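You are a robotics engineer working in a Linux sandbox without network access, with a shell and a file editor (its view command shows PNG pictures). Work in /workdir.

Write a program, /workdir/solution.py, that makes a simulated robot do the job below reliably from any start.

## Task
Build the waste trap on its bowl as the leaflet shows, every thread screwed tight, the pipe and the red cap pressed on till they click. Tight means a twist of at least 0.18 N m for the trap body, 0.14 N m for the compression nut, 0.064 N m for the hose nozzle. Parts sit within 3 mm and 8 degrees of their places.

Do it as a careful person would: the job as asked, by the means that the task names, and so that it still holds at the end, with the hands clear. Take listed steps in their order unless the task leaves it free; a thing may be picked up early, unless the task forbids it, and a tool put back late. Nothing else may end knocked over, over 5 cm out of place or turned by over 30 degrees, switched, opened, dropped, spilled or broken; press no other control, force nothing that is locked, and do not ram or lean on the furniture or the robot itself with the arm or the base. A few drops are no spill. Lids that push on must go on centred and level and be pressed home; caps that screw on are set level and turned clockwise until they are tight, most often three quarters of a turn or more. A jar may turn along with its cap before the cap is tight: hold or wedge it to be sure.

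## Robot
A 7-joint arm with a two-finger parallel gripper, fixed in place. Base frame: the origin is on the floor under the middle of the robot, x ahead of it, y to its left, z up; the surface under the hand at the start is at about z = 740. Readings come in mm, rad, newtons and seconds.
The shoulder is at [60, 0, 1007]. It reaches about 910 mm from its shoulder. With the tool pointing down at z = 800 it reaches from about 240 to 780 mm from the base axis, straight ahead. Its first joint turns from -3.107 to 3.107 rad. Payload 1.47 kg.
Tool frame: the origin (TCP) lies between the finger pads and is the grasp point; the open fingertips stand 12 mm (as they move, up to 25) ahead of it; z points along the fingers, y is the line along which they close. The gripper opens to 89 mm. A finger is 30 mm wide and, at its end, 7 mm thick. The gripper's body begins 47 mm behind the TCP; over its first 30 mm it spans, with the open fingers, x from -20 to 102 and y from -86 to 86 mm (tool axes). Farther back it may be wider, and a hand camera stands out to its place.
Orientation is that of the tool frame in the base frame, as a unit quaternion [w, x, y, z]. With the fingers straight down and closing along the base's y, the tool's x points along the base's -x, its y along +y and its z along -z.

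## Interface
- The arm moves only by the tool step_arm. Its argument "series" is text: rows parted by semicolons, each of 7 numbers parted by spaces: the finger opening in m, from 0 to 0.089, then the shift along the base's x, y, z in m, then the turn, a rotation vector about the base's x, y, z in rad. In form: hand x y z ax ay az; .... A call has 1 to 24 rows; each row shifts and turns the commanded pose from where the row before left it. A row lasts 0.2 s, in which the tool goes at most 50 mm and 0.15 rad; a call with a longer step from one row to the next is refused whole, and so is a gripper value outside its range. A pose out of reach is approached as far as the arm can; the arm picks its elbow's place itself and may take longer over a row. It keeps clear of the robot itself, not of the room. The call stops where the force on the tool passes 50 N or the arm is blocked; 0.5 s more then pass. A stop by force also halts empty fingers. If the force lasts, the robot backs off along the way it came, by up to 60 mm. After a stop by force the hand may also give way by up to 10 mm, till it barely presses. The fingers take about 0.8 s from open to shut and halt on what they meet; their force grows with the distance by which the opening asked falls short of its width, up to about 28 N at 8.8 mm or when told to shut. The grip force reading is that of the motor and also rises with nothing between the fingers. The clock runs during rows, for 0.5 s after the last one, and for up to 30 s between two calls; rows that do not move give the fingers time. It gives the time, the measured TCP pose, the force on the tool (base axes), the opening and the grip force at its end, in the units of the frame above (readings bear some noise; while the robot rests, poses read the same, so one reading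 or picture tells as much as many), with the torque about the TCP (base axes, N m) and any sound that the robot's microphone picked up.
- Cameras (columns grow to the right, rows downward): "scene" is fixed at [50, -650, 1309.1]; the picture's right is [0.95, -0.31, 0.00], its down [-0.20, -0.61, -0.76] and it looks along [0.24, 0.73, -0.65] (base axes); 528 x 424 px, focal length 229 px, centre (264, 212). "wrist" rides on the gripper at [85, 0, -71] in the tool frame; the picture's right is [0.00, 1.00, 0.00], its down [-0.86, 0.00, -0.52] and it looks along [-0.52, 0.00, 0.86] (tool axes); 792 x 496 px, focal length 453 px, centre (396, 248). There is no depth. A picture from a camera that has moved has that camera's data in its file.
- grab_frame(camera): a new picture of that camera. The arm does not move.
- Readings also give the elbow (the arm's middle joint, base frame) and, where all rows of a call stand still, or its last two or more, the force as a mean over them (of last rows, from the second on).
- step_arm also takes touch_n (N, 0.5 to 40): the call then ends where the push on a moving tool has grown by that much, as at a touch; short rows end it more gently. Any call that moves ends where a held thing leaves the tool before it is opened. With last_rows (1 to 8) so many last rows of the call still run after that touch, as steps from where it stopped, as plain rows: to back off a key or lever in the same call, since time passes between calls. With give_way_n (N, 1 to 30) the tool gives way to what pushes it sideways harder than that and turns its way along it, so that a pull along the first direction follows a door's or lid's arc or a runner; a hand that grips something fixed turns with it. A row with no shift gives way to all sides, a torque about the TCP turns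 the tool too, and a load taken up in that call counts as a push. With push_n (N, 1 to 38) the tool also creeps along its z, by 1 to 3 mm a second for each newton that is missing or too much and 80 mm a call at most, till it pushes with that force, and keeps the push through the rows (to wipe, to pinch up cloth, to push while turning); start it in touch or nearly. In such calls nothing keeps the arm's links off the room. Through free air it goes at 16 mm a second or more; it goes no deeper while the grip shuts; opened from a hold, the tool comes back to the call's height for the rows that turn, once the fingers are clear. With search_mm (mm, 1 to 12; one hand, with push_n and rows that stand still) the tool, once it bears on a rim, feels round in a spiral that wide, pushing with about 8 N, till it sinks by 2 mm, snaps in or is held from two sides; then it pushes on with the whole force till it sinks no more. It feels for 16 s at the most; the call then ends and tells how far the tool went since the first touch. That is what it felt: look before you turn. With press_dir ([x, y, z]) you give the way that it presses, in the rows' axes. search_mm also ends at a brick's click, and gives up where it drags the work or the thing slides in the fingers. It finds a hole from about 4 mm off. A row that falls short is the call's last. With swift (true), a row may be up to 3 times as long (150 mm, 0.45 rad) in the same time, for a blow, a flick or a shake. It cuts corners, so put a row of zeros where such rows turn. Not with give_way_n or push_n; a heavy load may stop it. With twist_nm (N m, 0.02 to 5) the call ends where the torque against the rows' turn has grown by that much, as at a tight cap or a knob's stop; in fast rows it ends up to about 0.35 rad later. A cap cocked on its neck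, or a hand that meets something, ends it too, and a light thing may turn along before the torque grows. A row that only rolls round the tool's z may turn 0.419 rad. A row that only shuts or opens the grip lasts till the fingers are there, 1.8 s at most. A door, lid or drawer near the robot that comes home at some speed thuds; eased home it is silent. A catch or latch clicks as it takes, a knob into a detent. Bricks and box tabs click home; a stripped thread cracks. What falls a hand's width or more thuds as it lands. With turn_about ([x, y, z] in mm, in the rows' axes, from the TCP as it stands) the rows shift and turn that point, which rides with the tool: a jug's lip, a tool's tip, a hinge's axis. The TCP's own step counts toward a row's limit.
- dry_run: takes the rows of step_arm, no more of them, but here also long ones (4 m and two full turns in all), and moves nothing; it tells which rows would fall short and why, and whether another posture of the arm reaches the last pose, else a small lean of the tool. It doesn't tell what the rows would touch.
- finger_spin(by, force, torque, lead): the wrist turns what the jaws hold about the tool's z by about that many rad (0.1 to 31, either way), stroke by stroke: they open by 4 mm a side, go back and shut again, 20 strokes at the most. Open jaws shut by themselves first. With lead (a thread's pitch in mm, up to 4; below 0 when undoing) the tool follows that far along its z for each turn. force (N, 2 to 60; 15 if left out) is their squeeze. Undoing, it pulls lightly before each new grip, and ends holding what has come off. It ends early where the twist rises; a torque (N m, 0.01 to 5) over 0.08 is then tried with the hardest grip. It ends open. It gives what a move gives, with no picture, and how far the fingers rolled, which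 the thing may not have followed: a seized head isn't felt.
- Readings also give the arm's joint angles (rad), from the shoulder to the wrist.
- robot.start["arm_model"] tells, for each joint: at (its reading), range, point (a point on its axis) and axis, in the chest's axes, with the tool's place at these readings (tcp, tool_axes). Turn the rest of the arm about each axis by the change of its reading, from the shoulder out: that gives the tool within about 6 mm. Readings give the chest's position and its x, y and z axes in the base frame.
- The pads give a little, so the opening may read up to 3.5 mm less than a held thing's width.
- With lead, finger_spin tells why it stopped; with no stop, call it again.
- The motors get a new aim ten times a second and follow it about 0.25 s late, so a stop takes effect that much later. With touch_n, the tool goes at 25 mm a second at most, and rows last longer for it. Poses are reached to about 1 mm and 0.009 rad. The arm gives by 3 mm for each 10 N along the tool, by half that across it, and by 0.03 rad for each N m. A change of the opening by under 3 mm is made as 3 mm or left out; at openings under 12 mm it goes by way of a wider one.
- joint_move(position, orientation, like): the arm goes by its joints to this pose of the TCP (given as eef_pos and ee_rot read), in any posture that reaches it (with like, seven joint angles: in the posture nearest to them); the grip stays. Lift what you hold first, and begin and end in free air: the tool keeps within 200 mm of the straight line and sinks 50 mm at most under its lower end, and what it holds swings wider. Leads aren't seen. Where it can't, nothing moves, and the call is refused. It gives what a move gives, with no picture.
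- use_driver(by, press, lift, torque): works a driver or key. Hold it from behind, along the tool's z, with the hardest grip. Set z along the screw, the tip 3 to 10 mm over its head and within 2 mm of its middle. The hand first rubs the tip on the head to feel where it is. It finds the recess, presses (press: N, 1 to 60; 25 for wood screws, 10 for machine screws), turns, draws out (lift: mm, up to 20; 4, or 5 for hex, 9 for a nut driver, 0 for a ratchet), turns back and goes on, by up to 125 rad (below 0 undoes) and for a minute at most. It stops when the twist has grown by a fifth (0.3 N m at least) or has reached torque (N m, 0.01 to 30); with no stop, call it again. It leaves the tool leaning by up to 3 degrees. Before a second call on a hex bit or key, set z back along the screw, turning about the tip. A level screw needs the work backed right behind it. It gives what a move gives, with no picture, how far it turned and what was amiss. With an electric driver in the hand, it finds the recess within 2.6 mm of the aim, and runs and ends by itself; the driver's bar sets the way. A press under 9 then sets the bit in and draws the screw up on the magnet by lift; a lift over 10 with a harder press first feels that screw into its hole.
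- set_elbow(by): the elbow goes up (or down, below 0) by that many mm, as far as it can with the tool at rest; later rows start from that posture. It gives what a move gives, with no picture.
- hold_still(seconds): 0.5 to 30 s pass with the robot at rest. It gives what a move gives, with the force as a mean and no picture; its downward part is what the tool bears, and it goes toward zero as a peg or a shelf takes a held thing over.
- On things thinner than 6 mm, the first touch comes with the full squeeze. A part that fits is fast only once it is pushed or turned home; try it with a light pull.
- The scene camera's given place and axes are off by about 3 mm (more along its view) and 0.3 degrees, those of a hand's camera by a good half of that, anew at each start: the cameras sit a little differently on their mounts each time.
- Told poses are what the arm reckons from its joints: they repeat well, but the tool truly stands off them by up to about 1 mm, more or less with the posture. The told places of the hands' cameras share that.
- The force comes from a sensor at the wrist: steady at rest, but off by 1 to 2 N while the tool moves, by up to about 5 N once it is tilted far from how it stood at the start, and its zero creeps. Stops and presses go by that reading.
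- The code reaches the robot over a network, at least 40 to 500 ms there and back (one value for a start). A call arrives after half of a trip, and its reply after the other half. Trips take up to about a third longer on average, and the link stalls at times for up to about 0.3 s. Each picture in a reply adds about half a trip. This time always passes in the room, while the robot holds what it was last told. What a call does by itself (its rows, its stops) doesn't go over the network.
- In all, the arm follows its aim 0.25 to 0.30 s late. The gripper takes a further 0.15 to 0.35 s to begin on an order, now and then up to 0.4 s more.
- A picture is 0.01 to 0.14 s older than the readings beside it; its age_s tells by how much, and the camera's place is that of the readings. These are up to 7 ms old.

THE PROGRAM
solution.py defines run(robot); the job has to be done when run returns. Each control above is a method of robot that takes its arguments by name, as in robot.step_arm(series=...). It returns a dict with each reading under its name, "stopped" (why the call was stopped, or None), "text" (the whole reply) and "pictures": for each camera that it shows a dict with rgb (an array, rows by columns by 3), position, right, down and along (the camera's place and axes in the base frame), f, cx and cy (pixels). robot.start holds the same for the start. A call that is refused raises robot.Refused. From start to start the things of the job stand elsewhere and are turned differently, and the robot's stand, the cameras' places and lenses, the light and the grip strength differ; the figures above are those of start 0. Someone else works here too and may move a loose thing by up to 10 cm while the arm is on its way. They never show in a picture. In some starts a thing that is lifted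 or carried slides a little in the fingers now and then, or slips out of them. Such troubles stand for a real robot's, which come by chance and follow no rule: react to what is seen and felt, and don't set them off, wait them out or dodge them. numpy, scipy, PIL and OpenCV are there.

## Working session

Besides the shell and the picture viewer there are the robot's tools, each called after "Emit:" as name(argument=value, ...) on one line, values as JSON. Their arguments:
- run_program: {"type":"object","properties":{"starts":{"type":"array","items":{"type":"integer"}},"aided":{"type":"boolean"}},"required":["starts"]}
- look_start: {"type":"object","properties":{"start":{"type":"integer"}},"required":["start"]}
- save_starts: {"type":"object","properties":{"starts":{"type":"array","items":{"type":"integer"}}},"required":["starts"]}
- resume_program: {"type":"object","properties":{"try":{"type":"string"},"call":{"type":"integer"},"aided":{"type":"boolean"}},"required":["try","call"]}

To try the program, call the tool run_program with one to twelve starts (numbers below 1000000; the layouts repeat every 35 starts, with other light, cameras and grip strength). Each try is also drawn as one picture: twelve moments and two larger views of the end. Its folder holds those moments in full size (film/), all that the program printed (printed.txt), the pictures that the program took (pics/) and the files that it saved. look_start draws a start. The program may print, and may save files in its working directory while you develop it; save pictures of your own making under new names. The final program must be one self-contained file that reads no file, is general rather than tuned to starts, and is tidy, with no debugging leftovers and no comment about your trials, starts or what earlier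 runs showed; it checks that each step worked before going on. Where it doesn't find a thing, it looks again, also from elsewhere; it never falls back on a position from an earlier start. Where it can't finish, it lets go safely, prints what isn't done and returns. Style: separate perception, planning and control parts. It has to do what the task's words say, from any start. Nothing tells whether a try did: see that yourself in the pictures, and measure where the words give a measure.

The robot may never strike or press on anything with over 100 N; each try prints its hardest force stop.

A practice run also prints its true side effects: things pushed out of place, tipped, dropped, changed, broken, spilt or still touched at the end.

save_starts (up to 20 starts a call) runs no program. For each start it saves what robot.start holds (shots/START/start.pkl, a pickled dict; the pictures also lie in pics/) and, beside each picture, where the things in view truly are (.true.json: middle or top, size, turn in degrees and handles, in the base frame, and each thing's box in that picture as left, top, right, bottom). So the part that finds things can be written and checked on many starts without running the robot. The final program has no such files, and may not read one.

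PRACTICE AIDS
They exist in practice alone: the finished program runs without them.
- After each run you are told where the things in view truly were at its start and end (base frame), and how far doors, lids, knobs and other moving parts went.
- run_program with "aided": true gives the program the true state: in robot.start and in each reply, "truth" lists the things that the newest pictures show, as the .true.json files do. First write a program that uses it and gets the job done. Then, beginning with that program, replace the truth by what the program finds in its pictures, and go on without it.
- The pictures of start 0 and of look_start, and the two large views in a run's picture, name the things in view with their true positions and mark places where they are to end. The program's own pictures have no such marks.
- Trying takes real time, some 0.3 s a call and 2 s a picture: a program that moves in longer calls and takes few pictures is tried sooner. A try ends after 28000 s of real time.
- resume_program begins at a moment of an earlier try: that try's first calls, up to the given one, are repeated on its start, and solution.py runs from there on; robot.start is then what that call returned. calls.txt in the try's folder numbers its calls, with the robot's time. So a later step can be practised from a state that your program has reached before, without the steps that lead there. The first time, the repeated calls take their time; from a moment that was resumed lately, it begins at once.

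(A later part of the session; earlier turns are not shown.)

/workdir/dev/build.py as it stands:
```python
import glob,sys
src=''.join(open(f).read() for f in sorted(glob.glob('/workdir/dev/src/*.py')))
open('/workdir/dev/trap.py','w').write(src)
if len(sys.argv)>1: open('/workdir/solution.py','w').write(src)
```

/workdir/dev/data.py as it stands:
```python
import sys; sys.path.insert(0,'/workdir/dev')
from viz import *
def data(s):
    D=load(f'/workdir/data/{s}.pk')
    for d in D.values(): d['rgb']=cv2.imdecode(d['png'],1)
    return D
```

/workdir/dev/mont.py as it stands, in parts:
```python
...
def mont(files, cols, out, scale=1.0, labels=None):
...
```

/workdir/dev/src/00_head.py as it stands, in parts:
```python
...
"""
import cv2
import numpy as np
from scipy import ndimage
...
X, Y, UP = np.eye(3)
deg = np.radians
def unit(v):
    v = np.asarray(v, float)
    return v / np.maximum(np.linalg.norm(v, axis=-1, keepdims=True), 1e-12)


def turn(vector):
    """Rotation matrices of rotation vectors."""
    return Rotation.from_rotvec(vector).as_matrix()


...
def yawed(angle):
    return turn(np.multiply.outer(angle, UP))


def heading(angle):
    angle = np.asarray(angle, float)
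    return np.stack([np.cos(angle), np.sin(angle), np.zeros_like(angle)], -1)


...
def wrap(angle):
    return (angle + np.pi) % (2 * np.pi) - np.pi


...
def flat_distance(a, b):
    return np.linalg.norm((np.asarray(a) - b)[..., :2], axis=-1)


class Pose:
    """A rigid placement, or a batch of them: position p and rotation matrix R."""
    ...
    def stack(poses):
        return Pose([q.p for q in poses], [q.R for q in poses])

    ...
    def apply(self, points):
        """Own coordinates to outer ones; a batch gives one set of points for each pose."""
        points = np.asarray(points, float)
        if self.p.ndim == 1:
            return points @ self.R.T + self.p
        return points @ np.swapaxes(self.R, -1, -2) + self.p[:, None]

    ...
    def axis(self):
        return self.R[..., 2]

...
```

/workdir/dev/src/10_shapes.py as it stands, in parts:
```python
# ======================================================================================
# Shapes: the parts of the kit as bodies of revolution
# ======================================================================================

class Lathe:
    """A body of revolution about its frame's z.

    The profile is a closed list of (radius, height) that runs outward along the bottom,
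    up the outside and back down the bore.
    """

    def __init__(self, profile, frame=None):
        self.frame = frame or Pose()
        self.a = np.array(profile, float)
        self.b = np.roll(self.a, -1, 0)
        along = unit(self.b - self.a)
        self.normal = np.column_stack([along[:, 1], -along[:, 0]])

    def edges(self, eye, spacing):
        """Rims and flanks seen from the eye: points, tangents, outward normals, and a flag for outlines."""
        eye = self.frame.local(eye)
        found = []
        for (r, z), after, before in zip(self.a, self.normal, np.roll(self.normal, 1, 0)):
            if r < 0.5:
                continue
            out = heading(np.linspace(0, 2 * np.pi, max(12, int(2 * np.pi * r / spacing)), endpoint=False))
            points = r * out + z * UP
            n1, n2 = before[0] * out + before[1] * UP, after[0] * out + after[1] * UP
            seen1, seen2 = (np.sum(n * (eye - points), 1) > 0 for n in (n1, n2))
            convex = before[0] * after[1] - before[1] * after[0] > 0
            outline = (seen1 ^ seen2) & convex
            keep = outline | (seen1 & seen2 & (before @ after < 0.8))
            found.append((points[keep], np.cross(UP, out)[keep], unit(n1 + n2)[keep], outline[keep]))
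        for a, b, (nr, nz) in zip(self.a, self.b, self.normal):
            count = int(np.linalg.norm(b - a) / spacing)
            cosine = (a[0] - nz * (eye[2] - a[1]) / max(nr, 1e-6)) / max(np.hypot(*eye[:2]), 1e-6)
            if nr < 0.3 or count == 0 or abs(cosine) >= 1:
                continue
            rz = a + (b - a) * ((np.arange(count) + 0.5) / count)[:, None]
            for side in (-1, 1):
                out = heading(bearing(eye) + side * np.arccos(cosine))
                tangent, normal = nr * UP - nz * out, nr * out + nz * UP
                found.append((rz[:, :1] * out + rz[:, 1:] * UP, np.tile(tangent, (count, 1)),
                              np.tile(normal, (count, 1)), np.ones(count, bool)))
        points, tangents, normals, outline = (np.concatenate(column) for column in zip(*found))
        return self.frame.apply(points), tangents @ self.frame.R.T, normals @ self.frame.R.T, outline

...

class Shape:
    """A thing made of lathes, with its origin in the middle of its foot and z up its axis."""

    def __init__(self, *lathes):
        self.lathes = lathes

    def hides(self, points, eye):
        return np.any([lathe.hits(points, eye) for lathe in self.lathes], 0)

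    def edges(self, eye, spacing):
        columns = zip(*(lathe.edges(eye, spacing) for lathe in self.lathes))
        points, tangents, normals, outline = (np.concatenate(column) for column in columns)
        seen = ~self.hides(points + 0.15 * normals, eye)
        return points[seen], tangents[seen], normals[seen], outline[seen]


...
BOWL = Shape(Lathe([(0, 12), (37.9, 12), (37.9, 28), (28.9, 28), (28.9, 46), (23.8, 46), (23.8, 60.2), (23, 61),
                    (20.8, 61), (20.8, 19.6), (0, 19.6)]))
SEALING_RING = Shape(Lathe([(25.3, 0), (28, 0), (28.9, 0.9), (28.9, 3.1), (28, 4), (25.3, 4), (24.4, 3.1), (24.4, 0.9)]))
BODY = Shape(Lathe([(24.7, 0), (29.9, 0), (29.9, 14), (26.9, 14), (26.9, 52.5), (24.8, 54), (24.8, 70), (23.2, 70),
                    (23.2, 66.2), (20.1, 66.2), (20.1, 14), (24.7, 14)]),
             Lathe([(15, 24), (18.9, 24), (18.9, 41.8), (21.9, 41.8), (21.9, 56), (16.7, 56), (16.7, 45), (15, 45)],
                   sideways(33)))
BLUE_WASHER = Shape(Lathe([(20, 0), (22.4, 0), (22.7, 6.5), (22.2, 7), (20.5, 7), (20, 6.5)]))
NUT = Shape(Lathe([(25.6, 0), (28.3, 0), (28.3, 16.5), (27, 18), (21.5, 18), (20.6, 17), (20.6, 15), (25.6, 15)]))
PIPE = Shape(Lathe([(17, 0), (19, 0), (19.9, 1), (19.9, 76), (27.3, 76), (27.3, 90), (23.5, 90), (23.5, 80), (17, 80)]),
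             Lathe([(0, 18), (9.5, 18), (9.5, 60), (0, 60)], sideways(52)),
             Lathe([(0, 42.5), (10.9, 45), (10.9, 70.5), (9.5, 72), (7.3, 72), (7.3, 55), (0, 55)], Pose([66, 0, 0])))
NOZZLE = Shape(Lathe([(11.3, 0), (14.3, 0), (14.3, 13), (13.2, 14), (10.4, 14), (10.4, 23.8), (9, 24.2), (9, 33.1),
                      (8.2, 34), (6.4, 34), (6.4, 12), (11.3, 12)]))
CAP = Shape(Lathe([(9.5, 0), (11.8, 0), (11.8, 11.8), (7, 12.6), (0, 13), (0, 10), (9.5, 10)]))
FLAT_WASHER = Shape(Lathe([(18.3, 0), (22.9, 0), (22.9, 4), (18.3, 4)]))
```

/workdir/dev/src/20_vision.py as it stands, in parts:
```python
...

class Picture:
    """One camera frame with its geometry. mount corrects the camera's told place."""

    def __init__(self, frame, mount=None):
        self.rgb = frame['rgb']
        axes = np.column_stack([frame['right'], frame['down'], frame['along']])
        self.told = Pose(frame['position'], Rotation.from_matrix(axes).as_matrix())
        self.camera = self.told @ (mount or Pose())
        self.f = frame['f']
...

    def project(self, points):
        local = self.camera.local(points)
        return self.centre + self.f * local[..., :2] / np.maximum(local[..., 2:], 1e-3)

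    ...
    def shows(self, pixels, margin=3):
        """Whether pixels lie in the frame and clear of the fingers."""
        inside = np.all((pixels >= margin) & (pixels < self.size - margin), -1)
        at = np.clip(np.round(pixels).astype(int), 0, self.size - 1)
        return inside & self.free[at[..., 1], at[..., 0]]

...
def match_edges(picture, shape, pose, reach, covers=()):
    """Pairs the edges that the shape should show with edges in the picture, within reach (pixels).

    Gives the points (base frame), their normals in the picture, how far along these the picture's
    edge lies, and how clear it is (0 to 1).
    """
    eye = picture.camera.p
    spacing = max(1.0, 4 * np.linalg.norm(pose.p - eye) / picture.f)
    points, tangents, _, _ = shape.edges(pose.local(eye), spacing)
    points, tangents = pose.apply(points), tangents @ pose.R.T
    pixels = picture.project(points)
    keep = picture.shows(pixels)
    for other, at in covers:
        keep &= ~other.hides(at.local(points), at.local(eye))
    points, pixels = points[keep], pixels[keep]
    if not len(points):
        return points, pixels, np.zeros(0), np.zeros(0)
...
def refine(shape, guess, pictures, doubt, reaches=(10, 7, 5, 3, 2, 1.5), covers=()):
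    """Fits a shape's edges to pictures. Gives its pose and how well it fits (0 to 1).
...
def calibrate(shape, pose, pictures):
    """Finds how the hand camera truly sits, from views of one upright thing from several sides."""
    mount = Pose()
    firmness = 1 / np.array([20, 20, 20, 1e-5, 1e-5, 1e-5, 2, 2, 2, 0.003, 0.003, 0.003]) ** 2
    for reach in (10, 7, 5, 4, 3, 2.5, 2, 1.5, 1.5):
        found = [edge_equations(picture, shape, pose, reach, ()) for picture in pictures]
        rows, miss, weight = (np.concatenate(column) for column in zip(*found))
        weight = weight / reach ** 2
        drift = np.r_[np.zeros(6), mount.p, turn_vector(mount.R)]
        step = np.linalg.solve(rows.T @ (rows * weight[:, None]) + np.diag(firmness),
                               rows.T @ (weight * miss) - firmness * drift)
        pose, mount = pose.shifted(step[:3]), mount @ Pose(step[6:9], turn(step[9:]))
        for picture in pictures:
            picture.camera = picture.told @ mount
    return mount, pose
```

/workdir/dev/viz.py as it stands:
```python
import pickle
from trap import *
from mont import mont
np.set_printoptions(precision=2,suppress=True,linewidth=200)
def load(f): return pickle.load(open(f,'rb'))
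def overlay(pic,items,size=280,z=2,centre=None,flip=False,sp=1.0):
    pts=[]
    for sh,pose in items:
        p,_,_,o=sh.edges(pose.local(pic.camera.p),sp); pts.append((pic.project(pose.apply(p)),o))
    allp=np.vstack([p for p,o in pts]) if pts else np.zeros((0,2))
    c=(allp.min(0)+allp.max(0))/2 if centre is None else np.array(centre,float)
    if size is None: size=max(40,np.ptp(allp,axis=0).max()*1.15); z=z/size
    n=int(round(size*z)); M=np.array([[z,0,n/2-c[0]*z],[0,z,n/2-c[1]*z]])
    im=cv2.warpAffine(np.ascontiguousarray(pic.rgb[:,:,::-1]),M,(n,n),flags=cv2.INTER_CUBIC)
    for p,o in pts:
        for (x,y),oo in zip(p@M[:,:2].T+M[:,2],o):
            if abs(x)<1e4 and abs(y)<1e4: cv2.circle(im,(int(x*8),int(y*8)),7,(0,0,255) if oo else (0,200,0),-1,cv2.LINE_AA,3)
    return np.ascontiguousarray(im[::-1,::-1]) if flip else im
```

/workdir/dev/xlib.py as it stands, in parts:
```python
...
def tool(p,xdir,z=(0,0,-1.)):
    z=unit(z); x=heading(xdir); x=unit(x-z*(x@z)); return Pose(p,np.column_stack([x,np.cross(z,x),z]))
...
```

```bash
cd /workdir; cp -r dev dev_old; python3 - <<'E'
p='/workdir/dev/src/10_shapes.py'
s=open(p).read()
head,rest=s.split('class Shape:')
head=head.replace("# Shapes: the parts of the kit as bodies of revolution","# Shapes: what the things on the table look like")
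head=head.replace('''        self.normal = np.column_stack([along[:, 1], -along[:, 0]])
''','''        self.normal = np.column_stack([along[:, 1], -along[:, 0]])
        outer = self.normal[:, 0] > 0.3
        self.drums = np.column_stack([np.maximum(self.a, self.b)[:, 0], self.a[:, 1], self.b[:, 1]])[outer]

    def cloud(self, spacing):
        """Points all over the surface."""
        rings = []
        for a, b in zip(self.a, self.b):
            for r, z in np.linspace(a, b, int(np.linalg.norm(b - a) / spacing) + 1, endpoint=False):
                rings.append(r * heading(np.linspace(0, 2 * np.pi, int(2 * np.pi * r / spacing) + 1, endpoint=False)) + z * UP)
        return self.frame.apply(np.concatenate(rings))

    def distance(self, points):
        """Signed distance from the body with its bore filled in."""
        local = self.frame.local(points)
        r, z = np.hypot(local[..., 0], local[..., 1]), local[..., 2]
        return np.min([box_distance(r - radius, np.maximum(low - z, z - high)) for radius, low, high in self.drums], 0)
''')
head=head.replace('''class Lathe:''','''def box_distance(*overhangs):
    """Signed distance from a box, given how far the points stand out along each of its axes."""
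    return np.sqrt(sum(np.maximum(d, 0) ** 2 for d in overhangs)) + np.minimum(np.max(overhangs, 0), 0)


class Lathe:''')
new='''class Block:
    """A box that spans the given ranges of its frame's x, y and z."""

    def __init__(self, xs, ys, zs, frame=None):
        spans = np.array([xs, ys, zs], float)
        self.frame = (frame or Pose()) @ Pose(spans.mean(1))
        self.half = np.abs(spans[:, 1] - spans[:, 0]) / 2

    def cloud(self, spacing):
        ticks = [np.linspace(-h, h, int(np.ceil(2 * h / spacing)) + 1) for h in self.half]
        grid = np.stack(np.meshgrid(*ticks), -1).reshape(-1, 3)
        return self.frame.apply(grid[np.any(np.abs(grid) > self.half - 1e-6, 1)])

    def distance(self, points):
        return box_distance(*np.moveaxis(np.abs(self.frame.local(points)) - self.half, -1, 0))

    def edges(self, eye, spacing):
        eye, axes, found = self.frame.local(eye), np.eye(3), []
        for k, s1, s2 in itertools.product(range(3), (-1, 1), (-1, 1)):
            n1, n2 = s1 * axes[k - 1], s2 * axes[k - 2]
            middle = (n1 + n2) * self.half
            if max(n1 @ (eye - middle), n2 @ (eye - middle)) > 0:
                count = int(2 * self.half[k] / spacing)
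                points = middle + np.outer((np.arange(count) + 0.5) / max(count, 1) * 2 - 1, axes[k] * self.half)
                found.append((points, np.tile(axes[k], (count, 1)), np.tile(unit(n1 + n2), (count, 1))))
        points, tangents, normals = (np.concatenate(column) for column in zip(*found))
        return self.frame.apply(points), tangents @ self.frame.R.T, normals @ self.frame.R.T

    def hits(self, starts, ends):
        o = self.frame.local(starts)
        d = self.frame.local(ends) - o
        d = np.where(np.abs(d) < 1e-9, 1e-9, d)
        near, far = (-np.sign(d) * self.half - o) / d, (np.sign(d) * self.half - o) / d
        return np.maximum(near.max(1), 0) < np.minimum(far.min(1), 1)


class Shape:
    """A thing made of lathes and blocks, with its origin in the middle of its foot and z up its axis."""

    def __init__(self, *pieces):
        self.pieces = pieces
        points = np.concatenate([piece.cloud(8) for piece in pieces])
        self.middle = (points.min(0) + points.max(0)) / 2
        self.radius = np.linalg.norm(points - self.middle, axis=1).max()
        self.height = points[:, 2].max()

    @functools.lru_cache(maxsize=None)
    def cloud(self, spacing):
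        return np.concatenate([piece.cloud(spacing) for piece in self.pieces])

    def distance(self, points):
        return np.min([piece.distance(points) for piece in self.pieces], 0)

    def hides(self, points, eye):
        return np.any([piece.hits(points, eye) for piece in self.pieces], 0)

    def edges(self, eye, spacing):
        """Points and tangents of the edges that show from the eye."""
        columns = zip(*(piece.edges(eye, spacing) for piece in self.pieces))
        points, tangents, normals = (np.concatenate(column) for column in columns)
        seen = ~self.hides(points + 0.15 * normals, eye)
        return points[seen], tangents[seen]


def sideways(height):
    """The frame of a lathe whose axis runs along x at this height."""
    return Pose([0, 0, height], turn(deg(90) * Y))


def peg(x, y, *steps):
    """A peg on a parts board, from its steps' radii and top heights."""
    profile, floor = [(0, SLAB)], SLAB
    for radius, top in steps:
        profile += [(radius, floor), (radius, top)]
        floor = top
    return Lathe(profile + [(0, floor)], Pose([x, y, 0]))


TABLE = 740.0       # height of the table top
SLAB = 12.0         # thickness of the boards and of the stand's plate

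'''
tail=rest[rest.index('BOWL = '):]
tail+='''
PLATE = Shape(Block((-70, 70), (-70, 70), (0, SLAB)))
LUG = Shape(Block((37, 54), (-7, 7), (14, 28)))
STAND = Shape(*BOWL.pieces, *PLATE.pieces, *LUG.pieces)
BOARD = Shape(Block((-115, 115), (-140, 140), (0, SLAB)))
TRAP_PEGS = Shape(peg(50, -70, (28, 26), (24, 28)), peg(-50, -70, (22, 26), (19.5, 28)))
INLET_PEGS = Shape(peg(60, -70, (22, 26), (18, 28)), peg(33, 64, (16, 38)))
LEAF = Shape(Block((-210, 210), (0, 3), (0, 282), Pose([0, -96.5, 0], turn(deg(-20) * X))))
LEAFLET = Shape(*LEAF.pieces, Block((-210, 210), (-3, 0), (0, 282), Pose([0, 96.5, 0], turn(deg(20) * X))))
'''
head=head.replace('''"""Rims and flanks seen from the eye: points, tangents, outward normals, and a flag for outlines."""''','''"""Rims and flanks that face the eye: points, tangents and outward normals."""''')
head=head.replace('''            outline = (seen1 ^ seen2) & convex
            keep = outline | (seen1 & seen2 & (before @ after < 0.8))
            found.append((points[keep], np.cross(UP, out)[keep], unit(n1 + n2)[keep], outline[keep]))''','''            keep = ((seen1 ^ seen2) & convex) | (seen1 & seen2 & (before @ after < 0.8))
            found.append((points[keep], np.cross(UP, out)[keep], unit(n1 + n2)[keep]))''')
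head=head.replace('''                found.append((rz[:, :1] * out + rz[:, 1:] * UP, np.tile(tangent, (count, 1)),
                              np.tile(normal, (count, 1)), np.ones(count, bool)))
        points, tangents, normals, outline = (np.concatenate(column) for column in zip(*found))
        return self.frame.apply(points), tangents @ self.frame.R.T, normals @ self.frame.R.T, outline''','''                found.append((rz[:, :1] * out + rz[:, 1:] * UP, np.tile(tangent, (count, 1)), np.tile(normal, (count, 1))))
        points, tangents, normals = (np.concatenate(column) for column in zip(*found))
        return self.frame.apply(points), tangents @ self.frame.R.T, normals @ self.frame.R.T''')
open(p,'w').write(head+new+tail)
p='/workdir/dev/src/00_head.py'
s=open(p).read().replace("import cv2\n","import functools\nimport itertools\n\nimport cv2\n"); open(p,'w').write(s)
p='/workdir/dev/src/20_vision.py'
s=open(p).read().replace("points, tangents, _, _ = shape","points, tangents = shape"); open(p,'w').write(s)
p='/workdir/dev/viz.py'
s=open(p).read().replace("p,_,_,o=sh.edges(pose.local(pic.camera.p),sp); pts.append((pic.project(pose.apply(p)),o))","p,_=sh.edges(pose.local(pic.camera.p),sp); pts.append((pic.project(pose.apply(p)),np.ones(len(p),bool)))"); open(p,'w').write(s)
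E
python3 dev/build.py; cat > /tmp/v.py <<'E'
import sys; sys.path.insert(0,'/workdir/dev')
from data import *
def tp(d,n):
    t=[x for x in d['truth'] if x['name']==n][0]; return Pose([*t['centre'][:2],740],yawed(deg(t['yaw'])))
ims=[]
D=data(18)
for k in ('b0','b1','b2','b3'):
    p=Picture(D[k]); P=refine(BOWL,tp(D[k],'trap bowl stand'),[p],(3,.5,1e-4,1e-4))[0]; ims.append(overlay(p,[(Shape(*LUG.pieces,*BOWL.pieces),P)],None,400,sp=2.5))
for s,k,n,sh in ((18,'sealing ring','trap parts board',TRAP_PEGS),(18,'compression nut','trap parts board',TRAP_PEGS),(18,'flat washer','inlet parts board',INLET_PEGS),(19,'inlet pipe','inlet parts board',INLET_PEGS)):
    D=data(s); p=Picture(D[k]); P=refine(BOARD,tp(D[k],n),[p],(3,.5,1e-4,.02))[0]; ims.append(overlay(p,[(sh,P)],None,400,sp=3.5))
D=data(16)
for k in ('s2','s3','s4','trap body'):
    p=Picture(D[k]); ims.append(overlay(p,[(LEAFLET,tp(D['s3'],'trap leaflet'))],800,.5,centre=(396,200),sp=8))
mont(ims,4,'out/a.png',1.0)
E
python3 /tmp/v.py
```

```text
Traceback (most recent call last):
  File "/tmp/v.py", line 10, in <module>
    D=data(s); p=Picture(D[k]); P=refine(BOARD,tp(D[k],n),[p],(3,.5,1e-4,.02))[0]; ims.append(overlay(p,[(sh,P)],None,400,sp=3.5))
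                         ~^^^
KeyError: 'compression nut'
```

View /workdir/out/a.png

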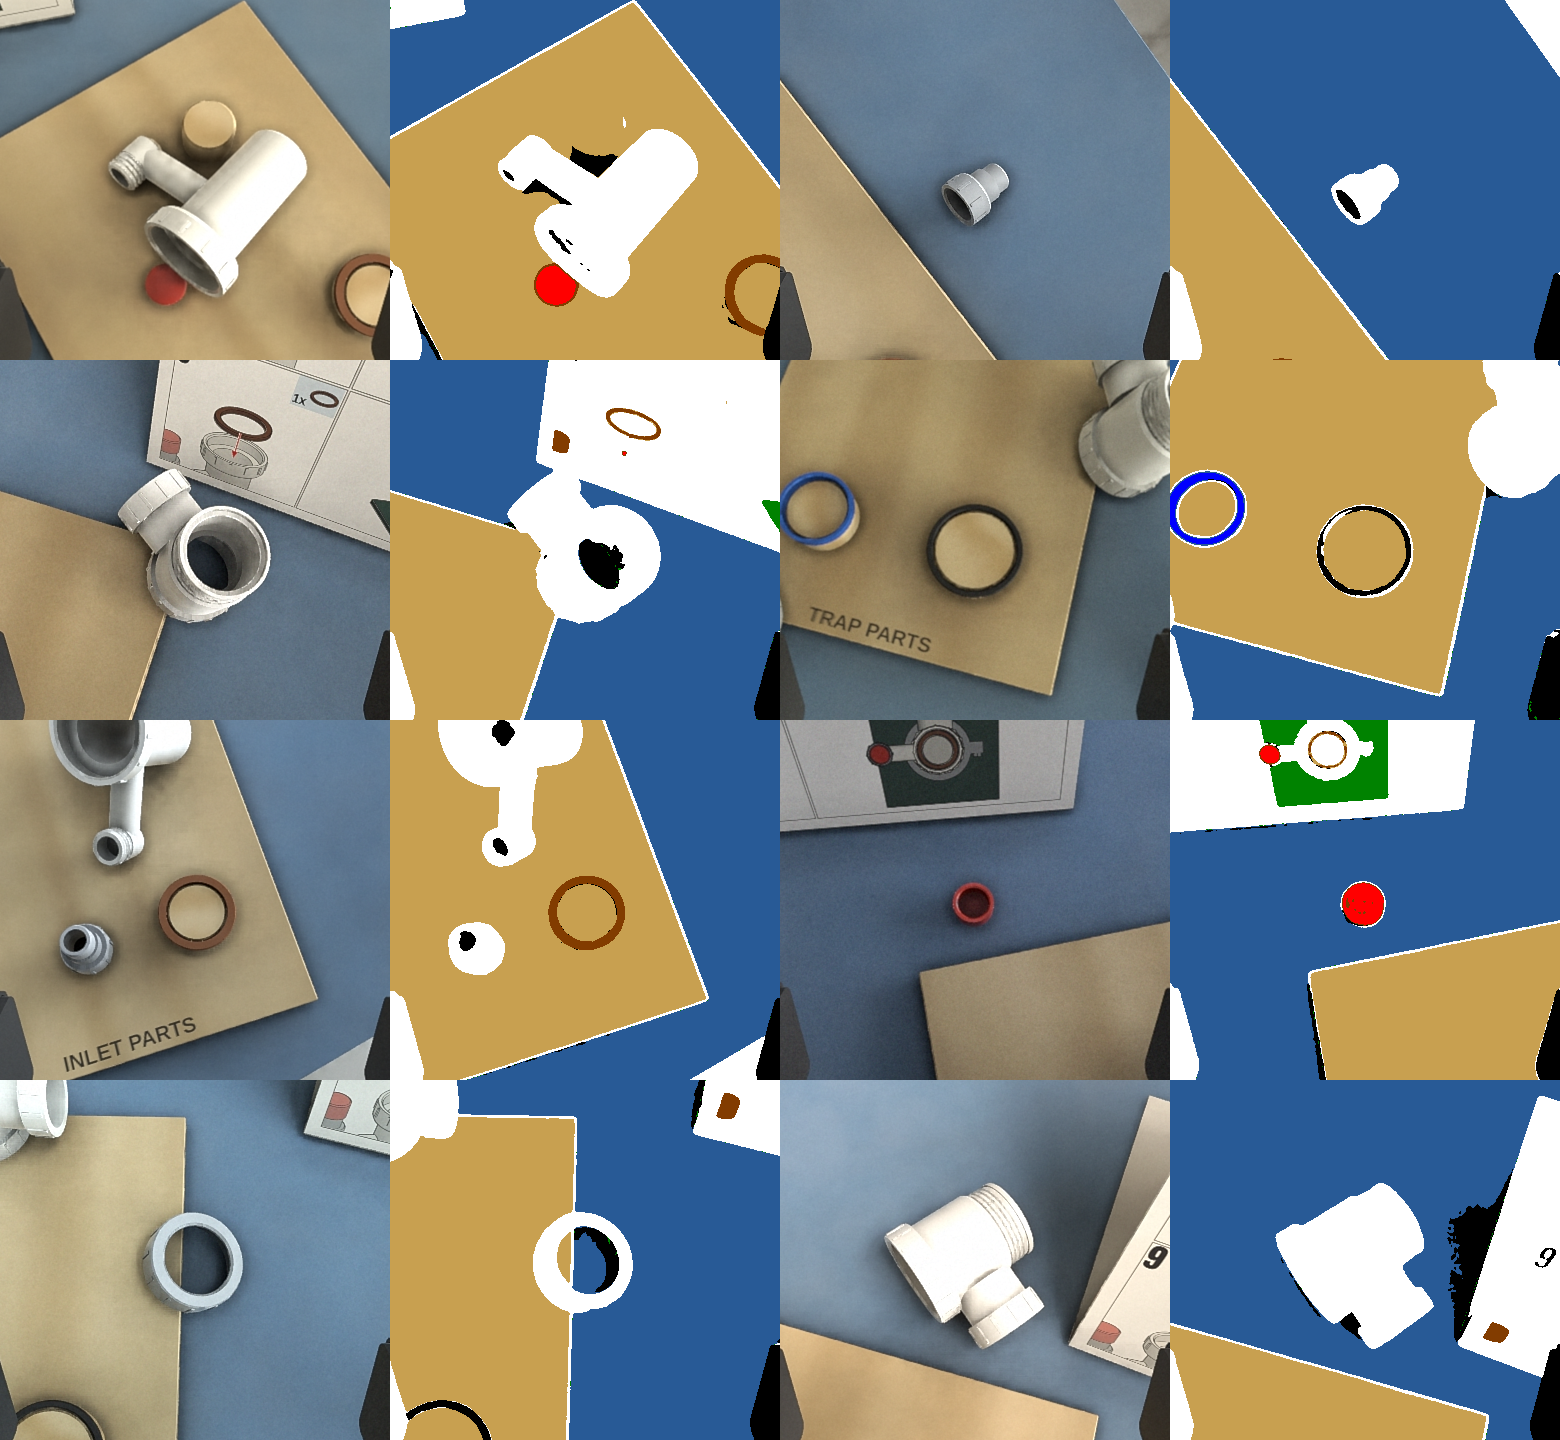

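```bash
cd /workdir; sed -i "s/(18,'compression nut'/(16,'compression washer'/" /tmp/v.py; python3 /tmp/v.py && echo ok
```

```text
Traceback (most recent call last):
  File "/tmp/v.py", line 13, in <module>
    p=Picture(D[k]); ims.append(overlay(p,[(LEAFLET,tp(D['s3'],'trap leaflet'))],800,.5,centre=(396,200),sp=8))
                                                    ~~^^^^^^^^^^^^^^^^^^^^^^^^
  File "/tmp/v.py", line 4, in tp
    t=[x for x in d['truth'] if x['name']==n][0]; return Pose([*t['centre'][:2],740],yawed(deg(t['yaw'])))
      ~~~~~~~~~~~~~~~~~~~~~~~~~~~~~~~~~~~~~~~^^^
IndexError: list index out of range
```

View /workdir/out/a.png

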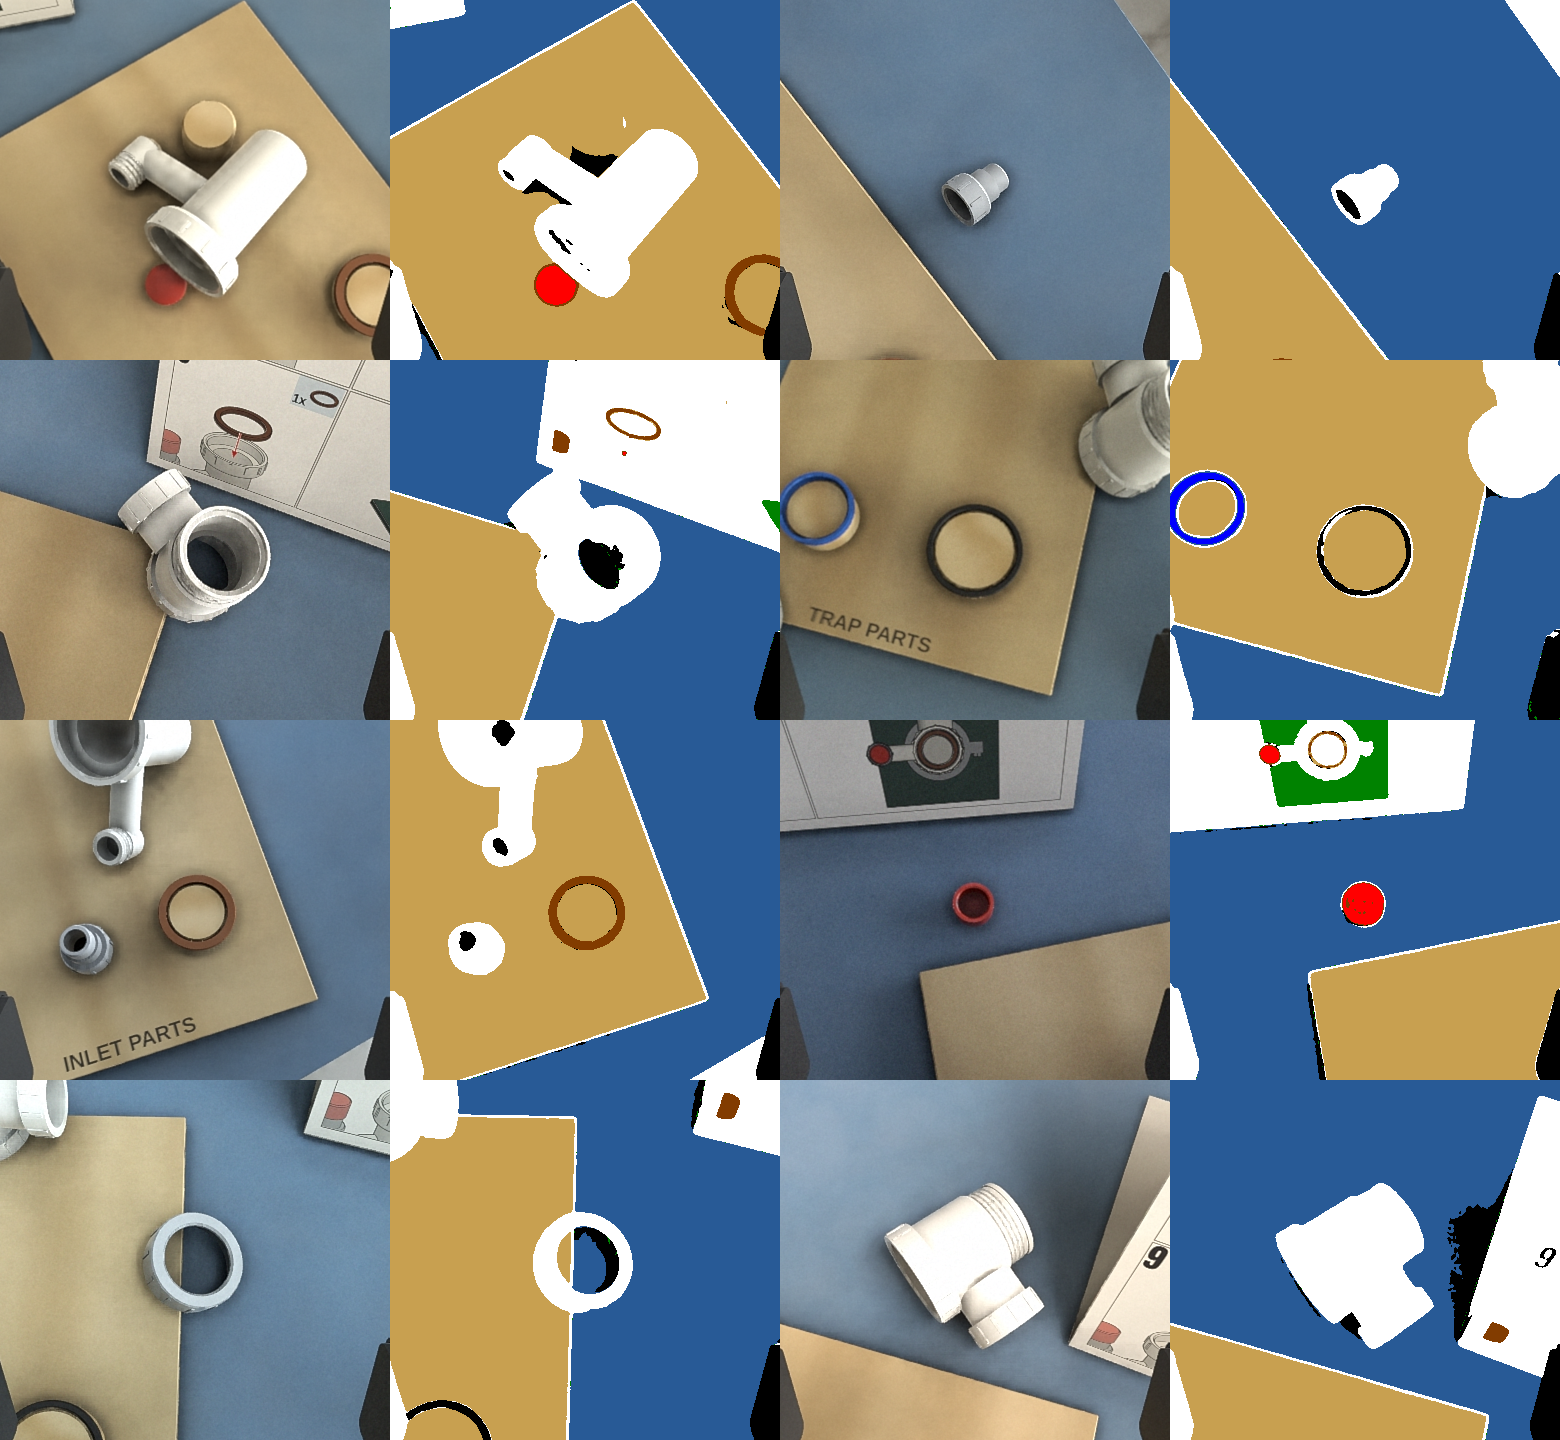

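```bash
cd /workdir; cat >> dev/data.py <<'E'
def alltruth(D,upto=None):
    names={}
    for k,d in D.items():
        for t in d['truth'] or []: names[t['name']]=t
        if k==upto: break
    return names
def tpose(t): return Pose([*t['centre'][:2],740],yawed(deg(t['yaw'])))
E
sed -i "s/tp(D\['s3'\],'trap leaflet')/tpose(alltruth(D)['trap leaflet'])/" /tmp/v.py; python3 /tmp/v.py && echo ok
```

```text
ok
```

View /workdir/out/a.png

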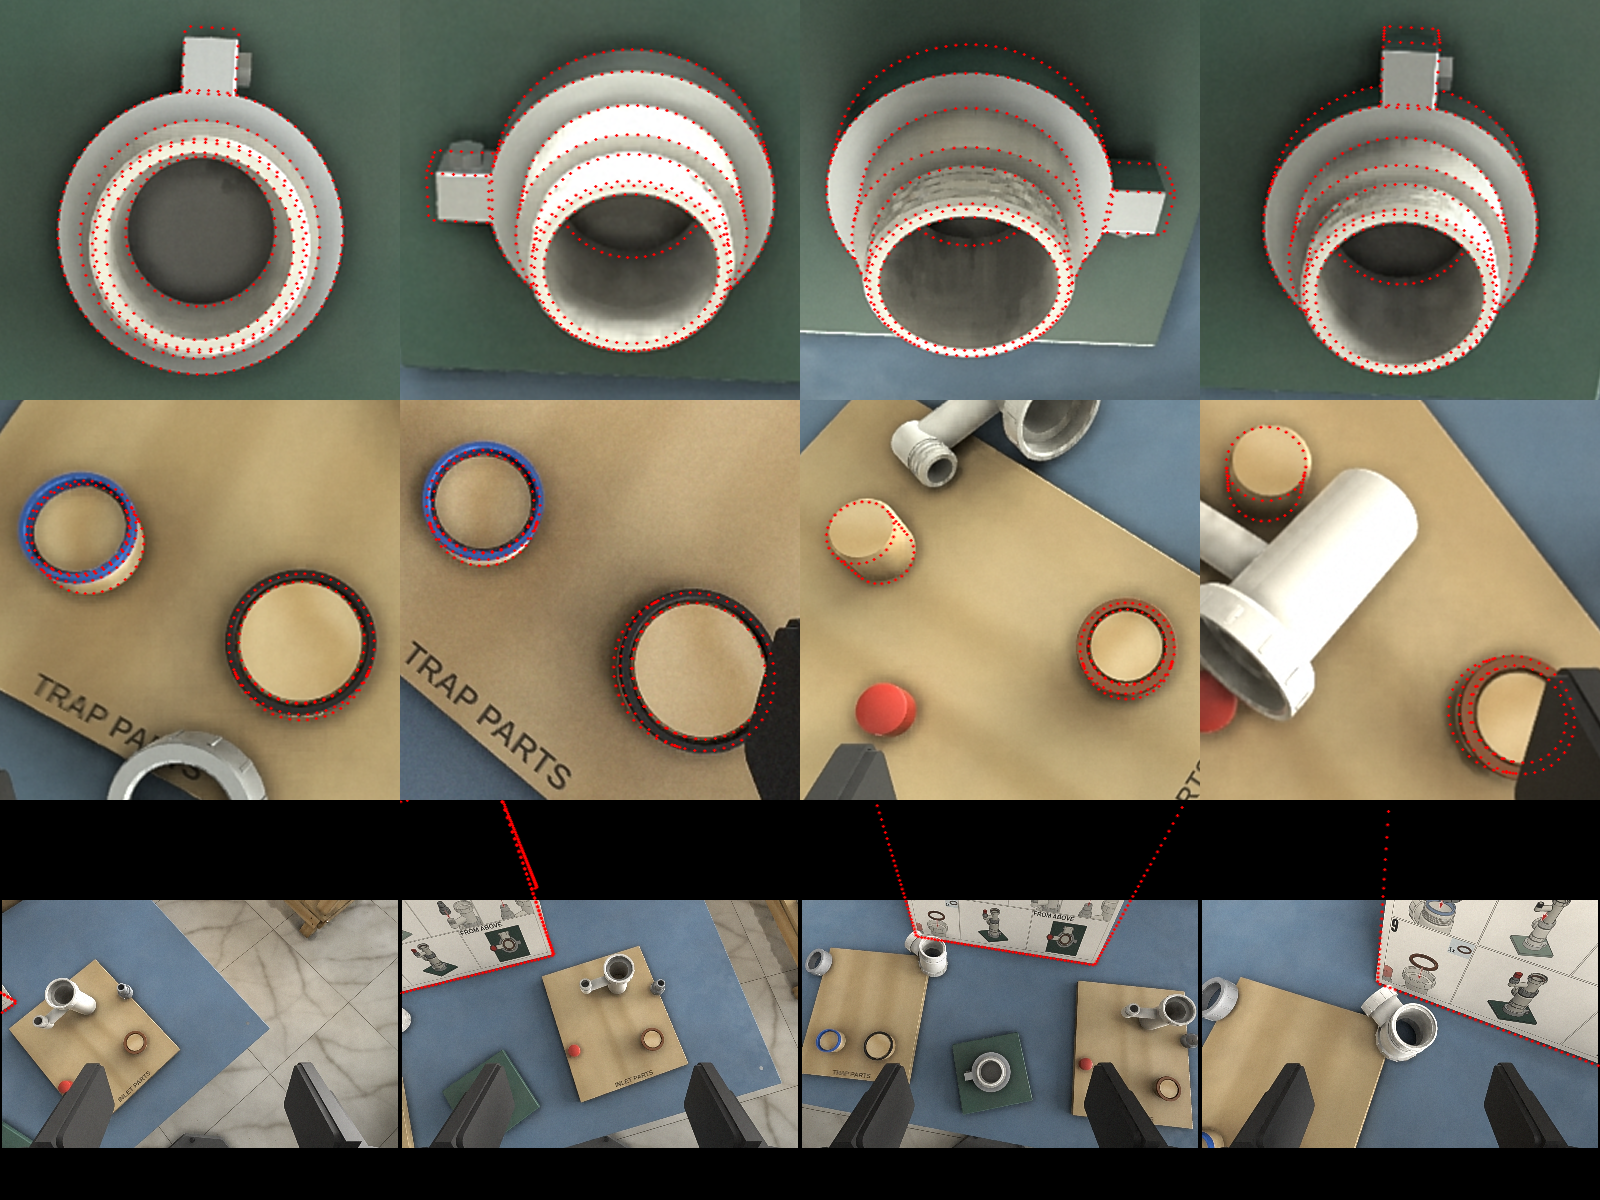

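```bash
cd /workdir; sed -i 's/LUG = Shape(Block((37, 54), (-7, 7), (14, 28)))/LUG = Shape(Block((37, 51.3), (-7, 7), (14, 28)))/; s/peg(-50, -70, (22, 26), (19.5, 28))/peg(-50, -70, (22.5, 26), (19, 28))/; s/peg(50, -70, (28, 26), (24, 28))/peg(50, -70, (28.5, 26), (23.5, 28))/; s/peg(60, -70, (22, 26), (18, 28))/peg(60, -70, (22.5, 26), (17.3, 28))/' dev/src/10_shapes.py
python3 - <<'E'
p='/workdir/dev/src/00_head.py'
s=open(p).read().replace("import functools\n","import enum\nimport functools\n").replace("import itertools\n","import itertools\nfrom dataclasses import dataclass\n"); open(p,'w').write(s)
E
cat > dev/src/15_kit.py <<'E'


def fingertip(opening):
    """How far the fingertips stand ahead of the TCP."""
    return np.sqrt(55 ** 2 - (opening / 2 - 9.2) ** 2) - 29.8


@functools.lru_cache(maxsize=None)
def fingers(opening):
    """Both fingers in the tool frame: pads, the ribs behind them, and knuckles."""
    tip, pieces = fingertip(opening), []
    for side in (-1, 1):
        for half_width, ys, zs in ((15, (0, 7), (-36, 0)), (9, (7, 14), (-45, -10)), (13, (3, 29), (-62, -33))):
            pieces.append(Block((-half_width, half_width), side * (opening / 2 + np.array(ys)), tip + np.array(zs)))
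    return Shape(*pieces)


# ======================================================================================
# The kit
# ======================================================================================

class Paint(enum.IntEnum):
    CLOTH, WOOD, GREY, GREEN, BLUE, RED, BROWN, BLACK = range(8)


@dataclass(eq=False)
class Part:
    name: str
    shape: Shape
    paint: Paint
    seat: Pose              # its place in the finished trap, in the stand's frame
    keyed: bool = False     # it has a side branch, so its turn about its axis matters
    ring: bool = False


BRANCH = 66.0       # from the pipe's axis to its spigot's

SEAL = Part('sealing ring', SEALING_RING, Paint.BLACK, Pose([0, 0, 46]), ring=True)
TRAP = Part('trap body', BODY, Paint.GREY, Pose([0, 0, 50], yawed(deg(90))), keyed=True)
WASHER = Part('compression washer', BLUE_WASHER, Paint.BLUE, Pose([0, 0, 116.2]), ring=True)
LOCKNUT = Part('compression nut', NUT, Paint.GREY, Pose([0, 0, 109]))
INLET = Part('inlet pipe', PIPE, Paint.GREY, Pose([0, 0, 90], yawed(deg(180))), keyed=True)
SPOUT = Part('hose nozzle', NOZZLE, Paint.GREY, Pose([-BRANCH, 0, 151]))
PLUG = Part('red cap', CAP, Paint.RED, Pose([-BRANCH, 0, 176]))
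GASKET = Part('flat washer', FLAT_WASHER, Paint.BROWN, Pose([0, 0, 170]), ring=True)
PARTS = (SEAL, TRAP, WASHER, LOCKNUT, INLET, SPOUT, PLUG, GASKET)
E
python3 - <<'E'
p='/workdir/dev/src/20_vision.py'
s=open(p).read()
i=s.index('class Picture'); j=s.index('    def project')
s=s[:i]+'''class Lens:
    """What has been learnt about the hand camera: how it truly sits, and its colour cast."""

    # log(red / green) and log(blue / green) of each paint but black
    HUES = np.array([(-0.18, 0.14), (0.16, -0.30), (0.02, -0.05), (-0.13, -0.11), (-0.34, 0.42), (0.74, -0.13), (0.37, -0.23)])

    def __init__(self):
        self.mount = Pose()
        self.cast = np.zeros(2)

    def paints(self, hues):
        return np.argmin([np.sum((hues - self.cast - hue) ** 2, -1) for hue in self.HUES], 0)

    def balance(self, pictures):
        """Takes the cast from the table and the boards."""
        hues = np.concatenate([picture.hues[picture.free][::20] for picture in pictures])
        for _ in range(3):
            paints = self.paints(hues)
            found = [np.median(hues[paints == p], 0) - self.HUES[p] for p in (Paint.CLOTH, Paint.WOOD) if np.any(paints == p)]
            self.cast = np.mean(found, 0) if found else self.cast


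class Picture:
    """One frame of the hand camera, with its geometry and the fingers masked out."""

    def __init__(self, frame, lens, tool, opening):
        axes = np.column_stack([frame['right'], frame['down'], frame['along']])
        self.told = Pose(frame['position'], Rotation.from_matrix(axes).as_matrix())
        self.lens, self.tool, self.f = lens, tool, frame['f']
        self.centre = np.array([frame['cx'], frame['cy']]) - 0.5
        self.size = np.array(frame['rgb'].shape[1::-1])
        self.tones = cv2.GaussianBlur(np.log(frame['rgb'].astype(np.float32) + 12), (0, 0), 0.7)
        self.camera = self.told @ lens.mount
        hidden = np.zeros(self.size[::-1], np.uint8)
        for piece in fingers(round(opening)).pieces:
            corners = np.clip(self.project(tool.apply(piece.cloud(100))), -1e4, 1e4)
            cv2.fillConvexPoly(hidden, cv2.convexHull(corners.astype(np.int32)), 1)
        self.free = cv2.dilate(hidden, np.ones((11, 11), np.uint8)) == 0

    @property
    def hues(self):
        return cv2.GaussianBlur(self.tones[..., [0, 2]] - self.tones[..., [1]], (0, 0), 0.7)

    @functools.cached_property
    def paints(self):
        return self.lens.paints(self.hues).astype(np.uint8)

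    def painted(self, paint):
        """Where the picture has this paint. Black is what is narrow and darker than its surroundings."""
        if paint != Paint.BLACK:
            return self.paints == paint
        width = int(12 * self.f / (self.camera.p[2] - TABLE)) | 1
        dip = cv2.morphologyEx(self.tones.max(-1), cv2.MORPH_BLACKHAT, np.ones((width, width), np.uint8))
        return (dip > 0.2) & (self.paints == Paint.GREY) | (dip > 0.6) & (self.paints == Paint.WOOD)

'''+s[j:]
s=s.replace('''    return mount, pose
''','''    return mount, pose
''')
open(p,'w').write(s)
E
cat > dev/src/24_layout.py <<'E'


class Ground:
    """The paints of some pictures, laid out on a level grid at one height."""

    CELL = 4.0

    def __init__(self, pictures, height, centre, reach):
        ticks = np.arange(-reach, reach + 1, self.CELL)
        self.points = np.stack(np.meshgrid(centre[0] + ticks, centre[1] + ticks, [height]), -1)[:, :, 0]
        self.votes = np.zeros((len(Paint), len(ticks), len(ticks)), np.float32)
        for picture in pictures:
            pixels = picture.project(self.points)
            rows, columns = np.nonzero(picture.shows(pixels))
            u, v = np.round(pixels[rows, columns]).astype(int).T
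            self.votes[picture.paints[v, u], rows, columns] += 1
        self.seen = self.votes.any(0)

    def share(self, *paints):
        return self.votes[list(paints)].sum(0) / np.maximum(self.votes.sum(0), 1)

    def match(self, slab, signs, yaws):
        """Lays a slab where the signs are most positive inside it and negative around it. Gives pose and score."""
        ticks = self.CELL * np.arange(-int(slab.radius / self.CELL) - 30, int(slab.radius / self.CELL) + 31)
        grid = np.stack(np.meshgrid(ticks, ticks, [SLAB / 2]), -1)[:, :, 0]
        best = None, -1.0
        for yaw in yaws:
            distance = slab.distance(grid @ yawed(yaw))
            inside, around = distance < 0, (distance >= 0) & (distance < 20)
            scores = cv2.filter2D(signs.astype(np.float32), -1, inside / inside.sum() - around / around.sum(),
                                  borderType=cv2.BORDER_CONSTANT) / 2
            if scores.max() > best[1]:
                best = Pose([*self.points.reshape(-1, 3)[scores.argmax(), :2], TABLE], yawed(yaw)), scores.max()
        return best


FLAT_DOUBT = (6, 0.01, 1e-4, 0.06)


def find_boards(pictures, ground):
    """The parts boards and their pegs, as pairs of shape and pose."""
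    signs, found = ground.share(Paint.WOOD) - ground.share(Paint.CLOTH), []
    for _ in range(2):
        pose, score = ground.match(BOARD, signs, deg(np.arange(0, 180, 4)))
        if score < 0.45:
            break
        pose = refine(BOARD, pose, pictures, FLAT_DOUBT)[0]
        signs[BOARD.distance(pose.local(ground.points)) < 10] = 0
        options = [(pegs, pose @ Pose(R=yawed(yaw))) for pegs in (TRAP_PEGS, INLET_PEGS) for yaw in (0, np.pi)]
        found += [(BOARD, pose), max(options, key=lambda option: refine(*option, pictures, (2, 0.01, 1e-4, 0.01), (3, 2, 1.5))[1])]
    return found


def find_stand(pictures, ground):
    """The pose of the bowl's stand, with x toward its lug, or None."""
    signs = ground.share(Paint.GREEN) - ground.share(Paint.CLOTH, Paint.WOOD)
    pose, score = ground.match(PLATE, signs, deg(np.arange(0, 90, 4)))
    if score < 0.35:
        return None
    pose = refine(PLATE, pose, pictures, FLAT_DOUBT, (14, 10, 7, 5, 3, 2))[0]
    lug_top = Block((40, 50), (-5, 5), (28, 28)).cloud(2)

    def greyness(option):
        votes = []
        for picture in pictures:
            points = lug_top[~BOWL.hides(lug_top, option.local(picture.camera.p))]
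            pixels = picture.project(option.apply(points))
            u, v = np.round(pixels[picture.shows(pixels)]).astype(int).T
            votes.extend(picture.paints[v, u] == Paint.GREY)
        return (np.sum(votes) + 1) / (len(votes) + 2)

    return max((pose @ Pose(R=yawed(k * np.pi / 2)) for k in range(4)), key=greyness)


def find_table(ground, slabs):
    """The outline of the table top, as far as it has been seen."""
    top = ground.share(Paint.CLOTH) > 0.3
    for shape, pose in slabs:
        top |= shape.distance(pose.local(ground.points)) < 10
    labels, count = ndimage.label(ndimage.binary_opening(top, iterations=2))
    largest = labels == 1 + np.argmax(np.bincount(labels.ravel(), minlength=2)[1:])
    return cv2.convexHull(ground.points[largest, :2].astype(np.float32))[:, 0] if count else None


def inside_by(outline, points):
    """How far points lie inside a convex, counter-clockwise outline."""
    along = unit(np.roll(outline, -1, 0) - outline)
    inward = np.column_stack([-along[:, 1], along[:, 0]])
    return np.min(points[..., :2] @ inward.T - np.sum(outline * inward, 1), -1)


def find_leaflet(pictures, ground, outline):
    """The pose of the leaflet, from the patch of table that it hides, or None."""
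    hidden = ground.share(Paint.CLOTH, Paint.WOOD, Paint.GREEN) < 0.01
    signs = np.where(hidden, 1, -1) * (ground.seen & (inside_by(outline, ground.points) > 0))
    front = Shape(Block((-210, 210), (-96.5, -50), (0, SLAB)))
    pose, score = ground.match(front, signs, deg(np.arange(0, 360, 4)))
    return refine(LEAF, pose, pictures, FLAT_DOUBT, (20, 14, 10, 7, 5, 3))[0] if score > 0.3 else None
E
python3 dev/build.py; cat >> dev/data.py <<'E'
def pics(D,keys,lens): 
    out=[]
    for k in keys:
        if k in D: d=D[k]; p=Picture(d,lens,Pose(d['p'],d['R']),d['w']); p.rgb=d['rgb']; out.append(p)
    return out
import glob,time
ALL=sorted(int(f.split('/')[-1][:-3]) for f in glob.glob('/workdir/data/*.pk'))
SURVEY=[f's{i}' for i in range(7)]
E
cat > /tmp/t.py <<'E'
import sys; sys.path.insert(0,'/workdir/dev')
from data import *
for s in ALL:
    D=data(s); T=alltruth(D,'s6'); lens=Lens(); P=pics(D,SURVEY,lens); t0=time.process_time(); lens.balance(P)
    G=Ground(P,TABLE+SLAB,[360,200],850); B=find_boards(P,G); S=find_stand(P,G); t1=time.process_time()
    G0=Ground(P,TABLE,[360,200],850); out=find_table(G0,B+[(PLATE,S)]); L=find_leaflet(P,G0,out)
    def err(pose,n):
        if pose is None or n not in T: return 'NONE' 
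        t=tpose(T[n]); return f"{flat_distance(pose.p,t.p):.1f}/{np.degrees(wrap(pose.yaw-t.yaw)):.1f}"
    print(s,lens.cast,[err(p,'trap parts board' if sh is TRAP_PEGS else 'inlet parts board') for sh,p in B if sh is not BOARD],err(S,'trap bowl stand'),err(L,'trap leaflet'),np.round(cv2.minAreaRect(out)[1]),len(out),round(t1-t0,1),round(time.process_time()-t1,1))
E
python3 /tmp/t.py
```

```text
0 [-0.05  0.01] ['0.5/-0.0', '1.2/-0.3'] 0.5/-0.2 143.3/179.6 [ 627. 1201.] 13 1.9 0.8
1 [-0.03  0.05] ['3.6/0.1', '2.7/-0.4'] 3.6/-0.5 NONE [ 596. 1203.] 13 1.9 0.8
2 [-0.03  0.07] ['0.5/-0.4', 'NONE'] 0.2/-0.1 NONE [ 591. 1196.] 14 1.8 0.8
3 [-0.02  0.02] ['3.1/0.4', '1.6/0.3'] 2.4/0.2 NONE [ 596. 1196.] 18 1.8 0.8
5 [ 0.   -0.02] ['2.2/0.3', '3.0/0.1'] 2.6/-0.3 NONE [ 556. 1204.] 17 1.8 0.8
6 [-0.07  0.04] ['4.1/-0.4', '3.9/0.4'] 3.7/0.6 NONE [ 570. 1206.] 14 1.7 0.8
16 [-0.    0.01] ['1.9/0.2', '1.2/-0.2'] 0.9/0.0 NONE [ 624. 1198.] 16 1.7 0.7
18 [-0.01 -0.03] ['0.4/-0.1', '2.4/0.4'] 1.5/0.0 0.7/0.1 [ 619. 1191.] 14 1.8 0.8
19 [ 0.01 -0.04] ['4.5/0.3', '3.9/-0.5'] 3.3/-0.2 NONE [ 626. 1208.] 15 1.7 0.7
23 [-0.05  0.06] ['2.7/0.1', '1.7/-0.2'] 2.0/-0.1 NONE [ 602. 1198.] 16 1.7 0.8
27 [-0.01 -0.03] ['1.2/-0.2', '1.0/-0.0'] 0.5/0.4 NONE [ 628. 1196.] 14 1.8 0.8
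28 [ 0.02 -0.01] ['1.9/-0.1', '1.6/-0.0'] 1.4/-0.3 NONE [ 591. 1199.] 14 1.9 0.8
```

```bash
cd /workdir; cat > /tmp/t.py <<'E'
import sys; sys.path.insert(0,'/workdir/dev')
from data import *
ims=[]
for s in (0,5,16):
    D=data(s); T=alltruth(D); lens=Lens(); P=pics(D,SURVEY,lens); lens.balance(P)
    G=Ground(P,TABLE,[360,200],850); im=(np.dstack([G.share(Paint.CLOTH),G.share(Paint.GREEN)+.5*G.share(Paint.WOOD),G.share(Paint.WOOD)])*200+G.share(Paint.GREY)[...,None]*120).clip(0,255).astype(np.uint8)
    L=tpose(T['trap leaflet']); c=(L.apply([[-210,-96,0],[210,-96,0],[210,96,0],[-210,96,0]])[:,:2]-G.points[0,0,:2])/4
    cv2.polylines(im,[c.astype(np.int32)],True,(0,0,255),1); ims.append(im[::-1].copy())
mont(ims,3,'out/a.png',1.0)
E
python3 /tmp/t.py && echo ok
```

```text
ok
```

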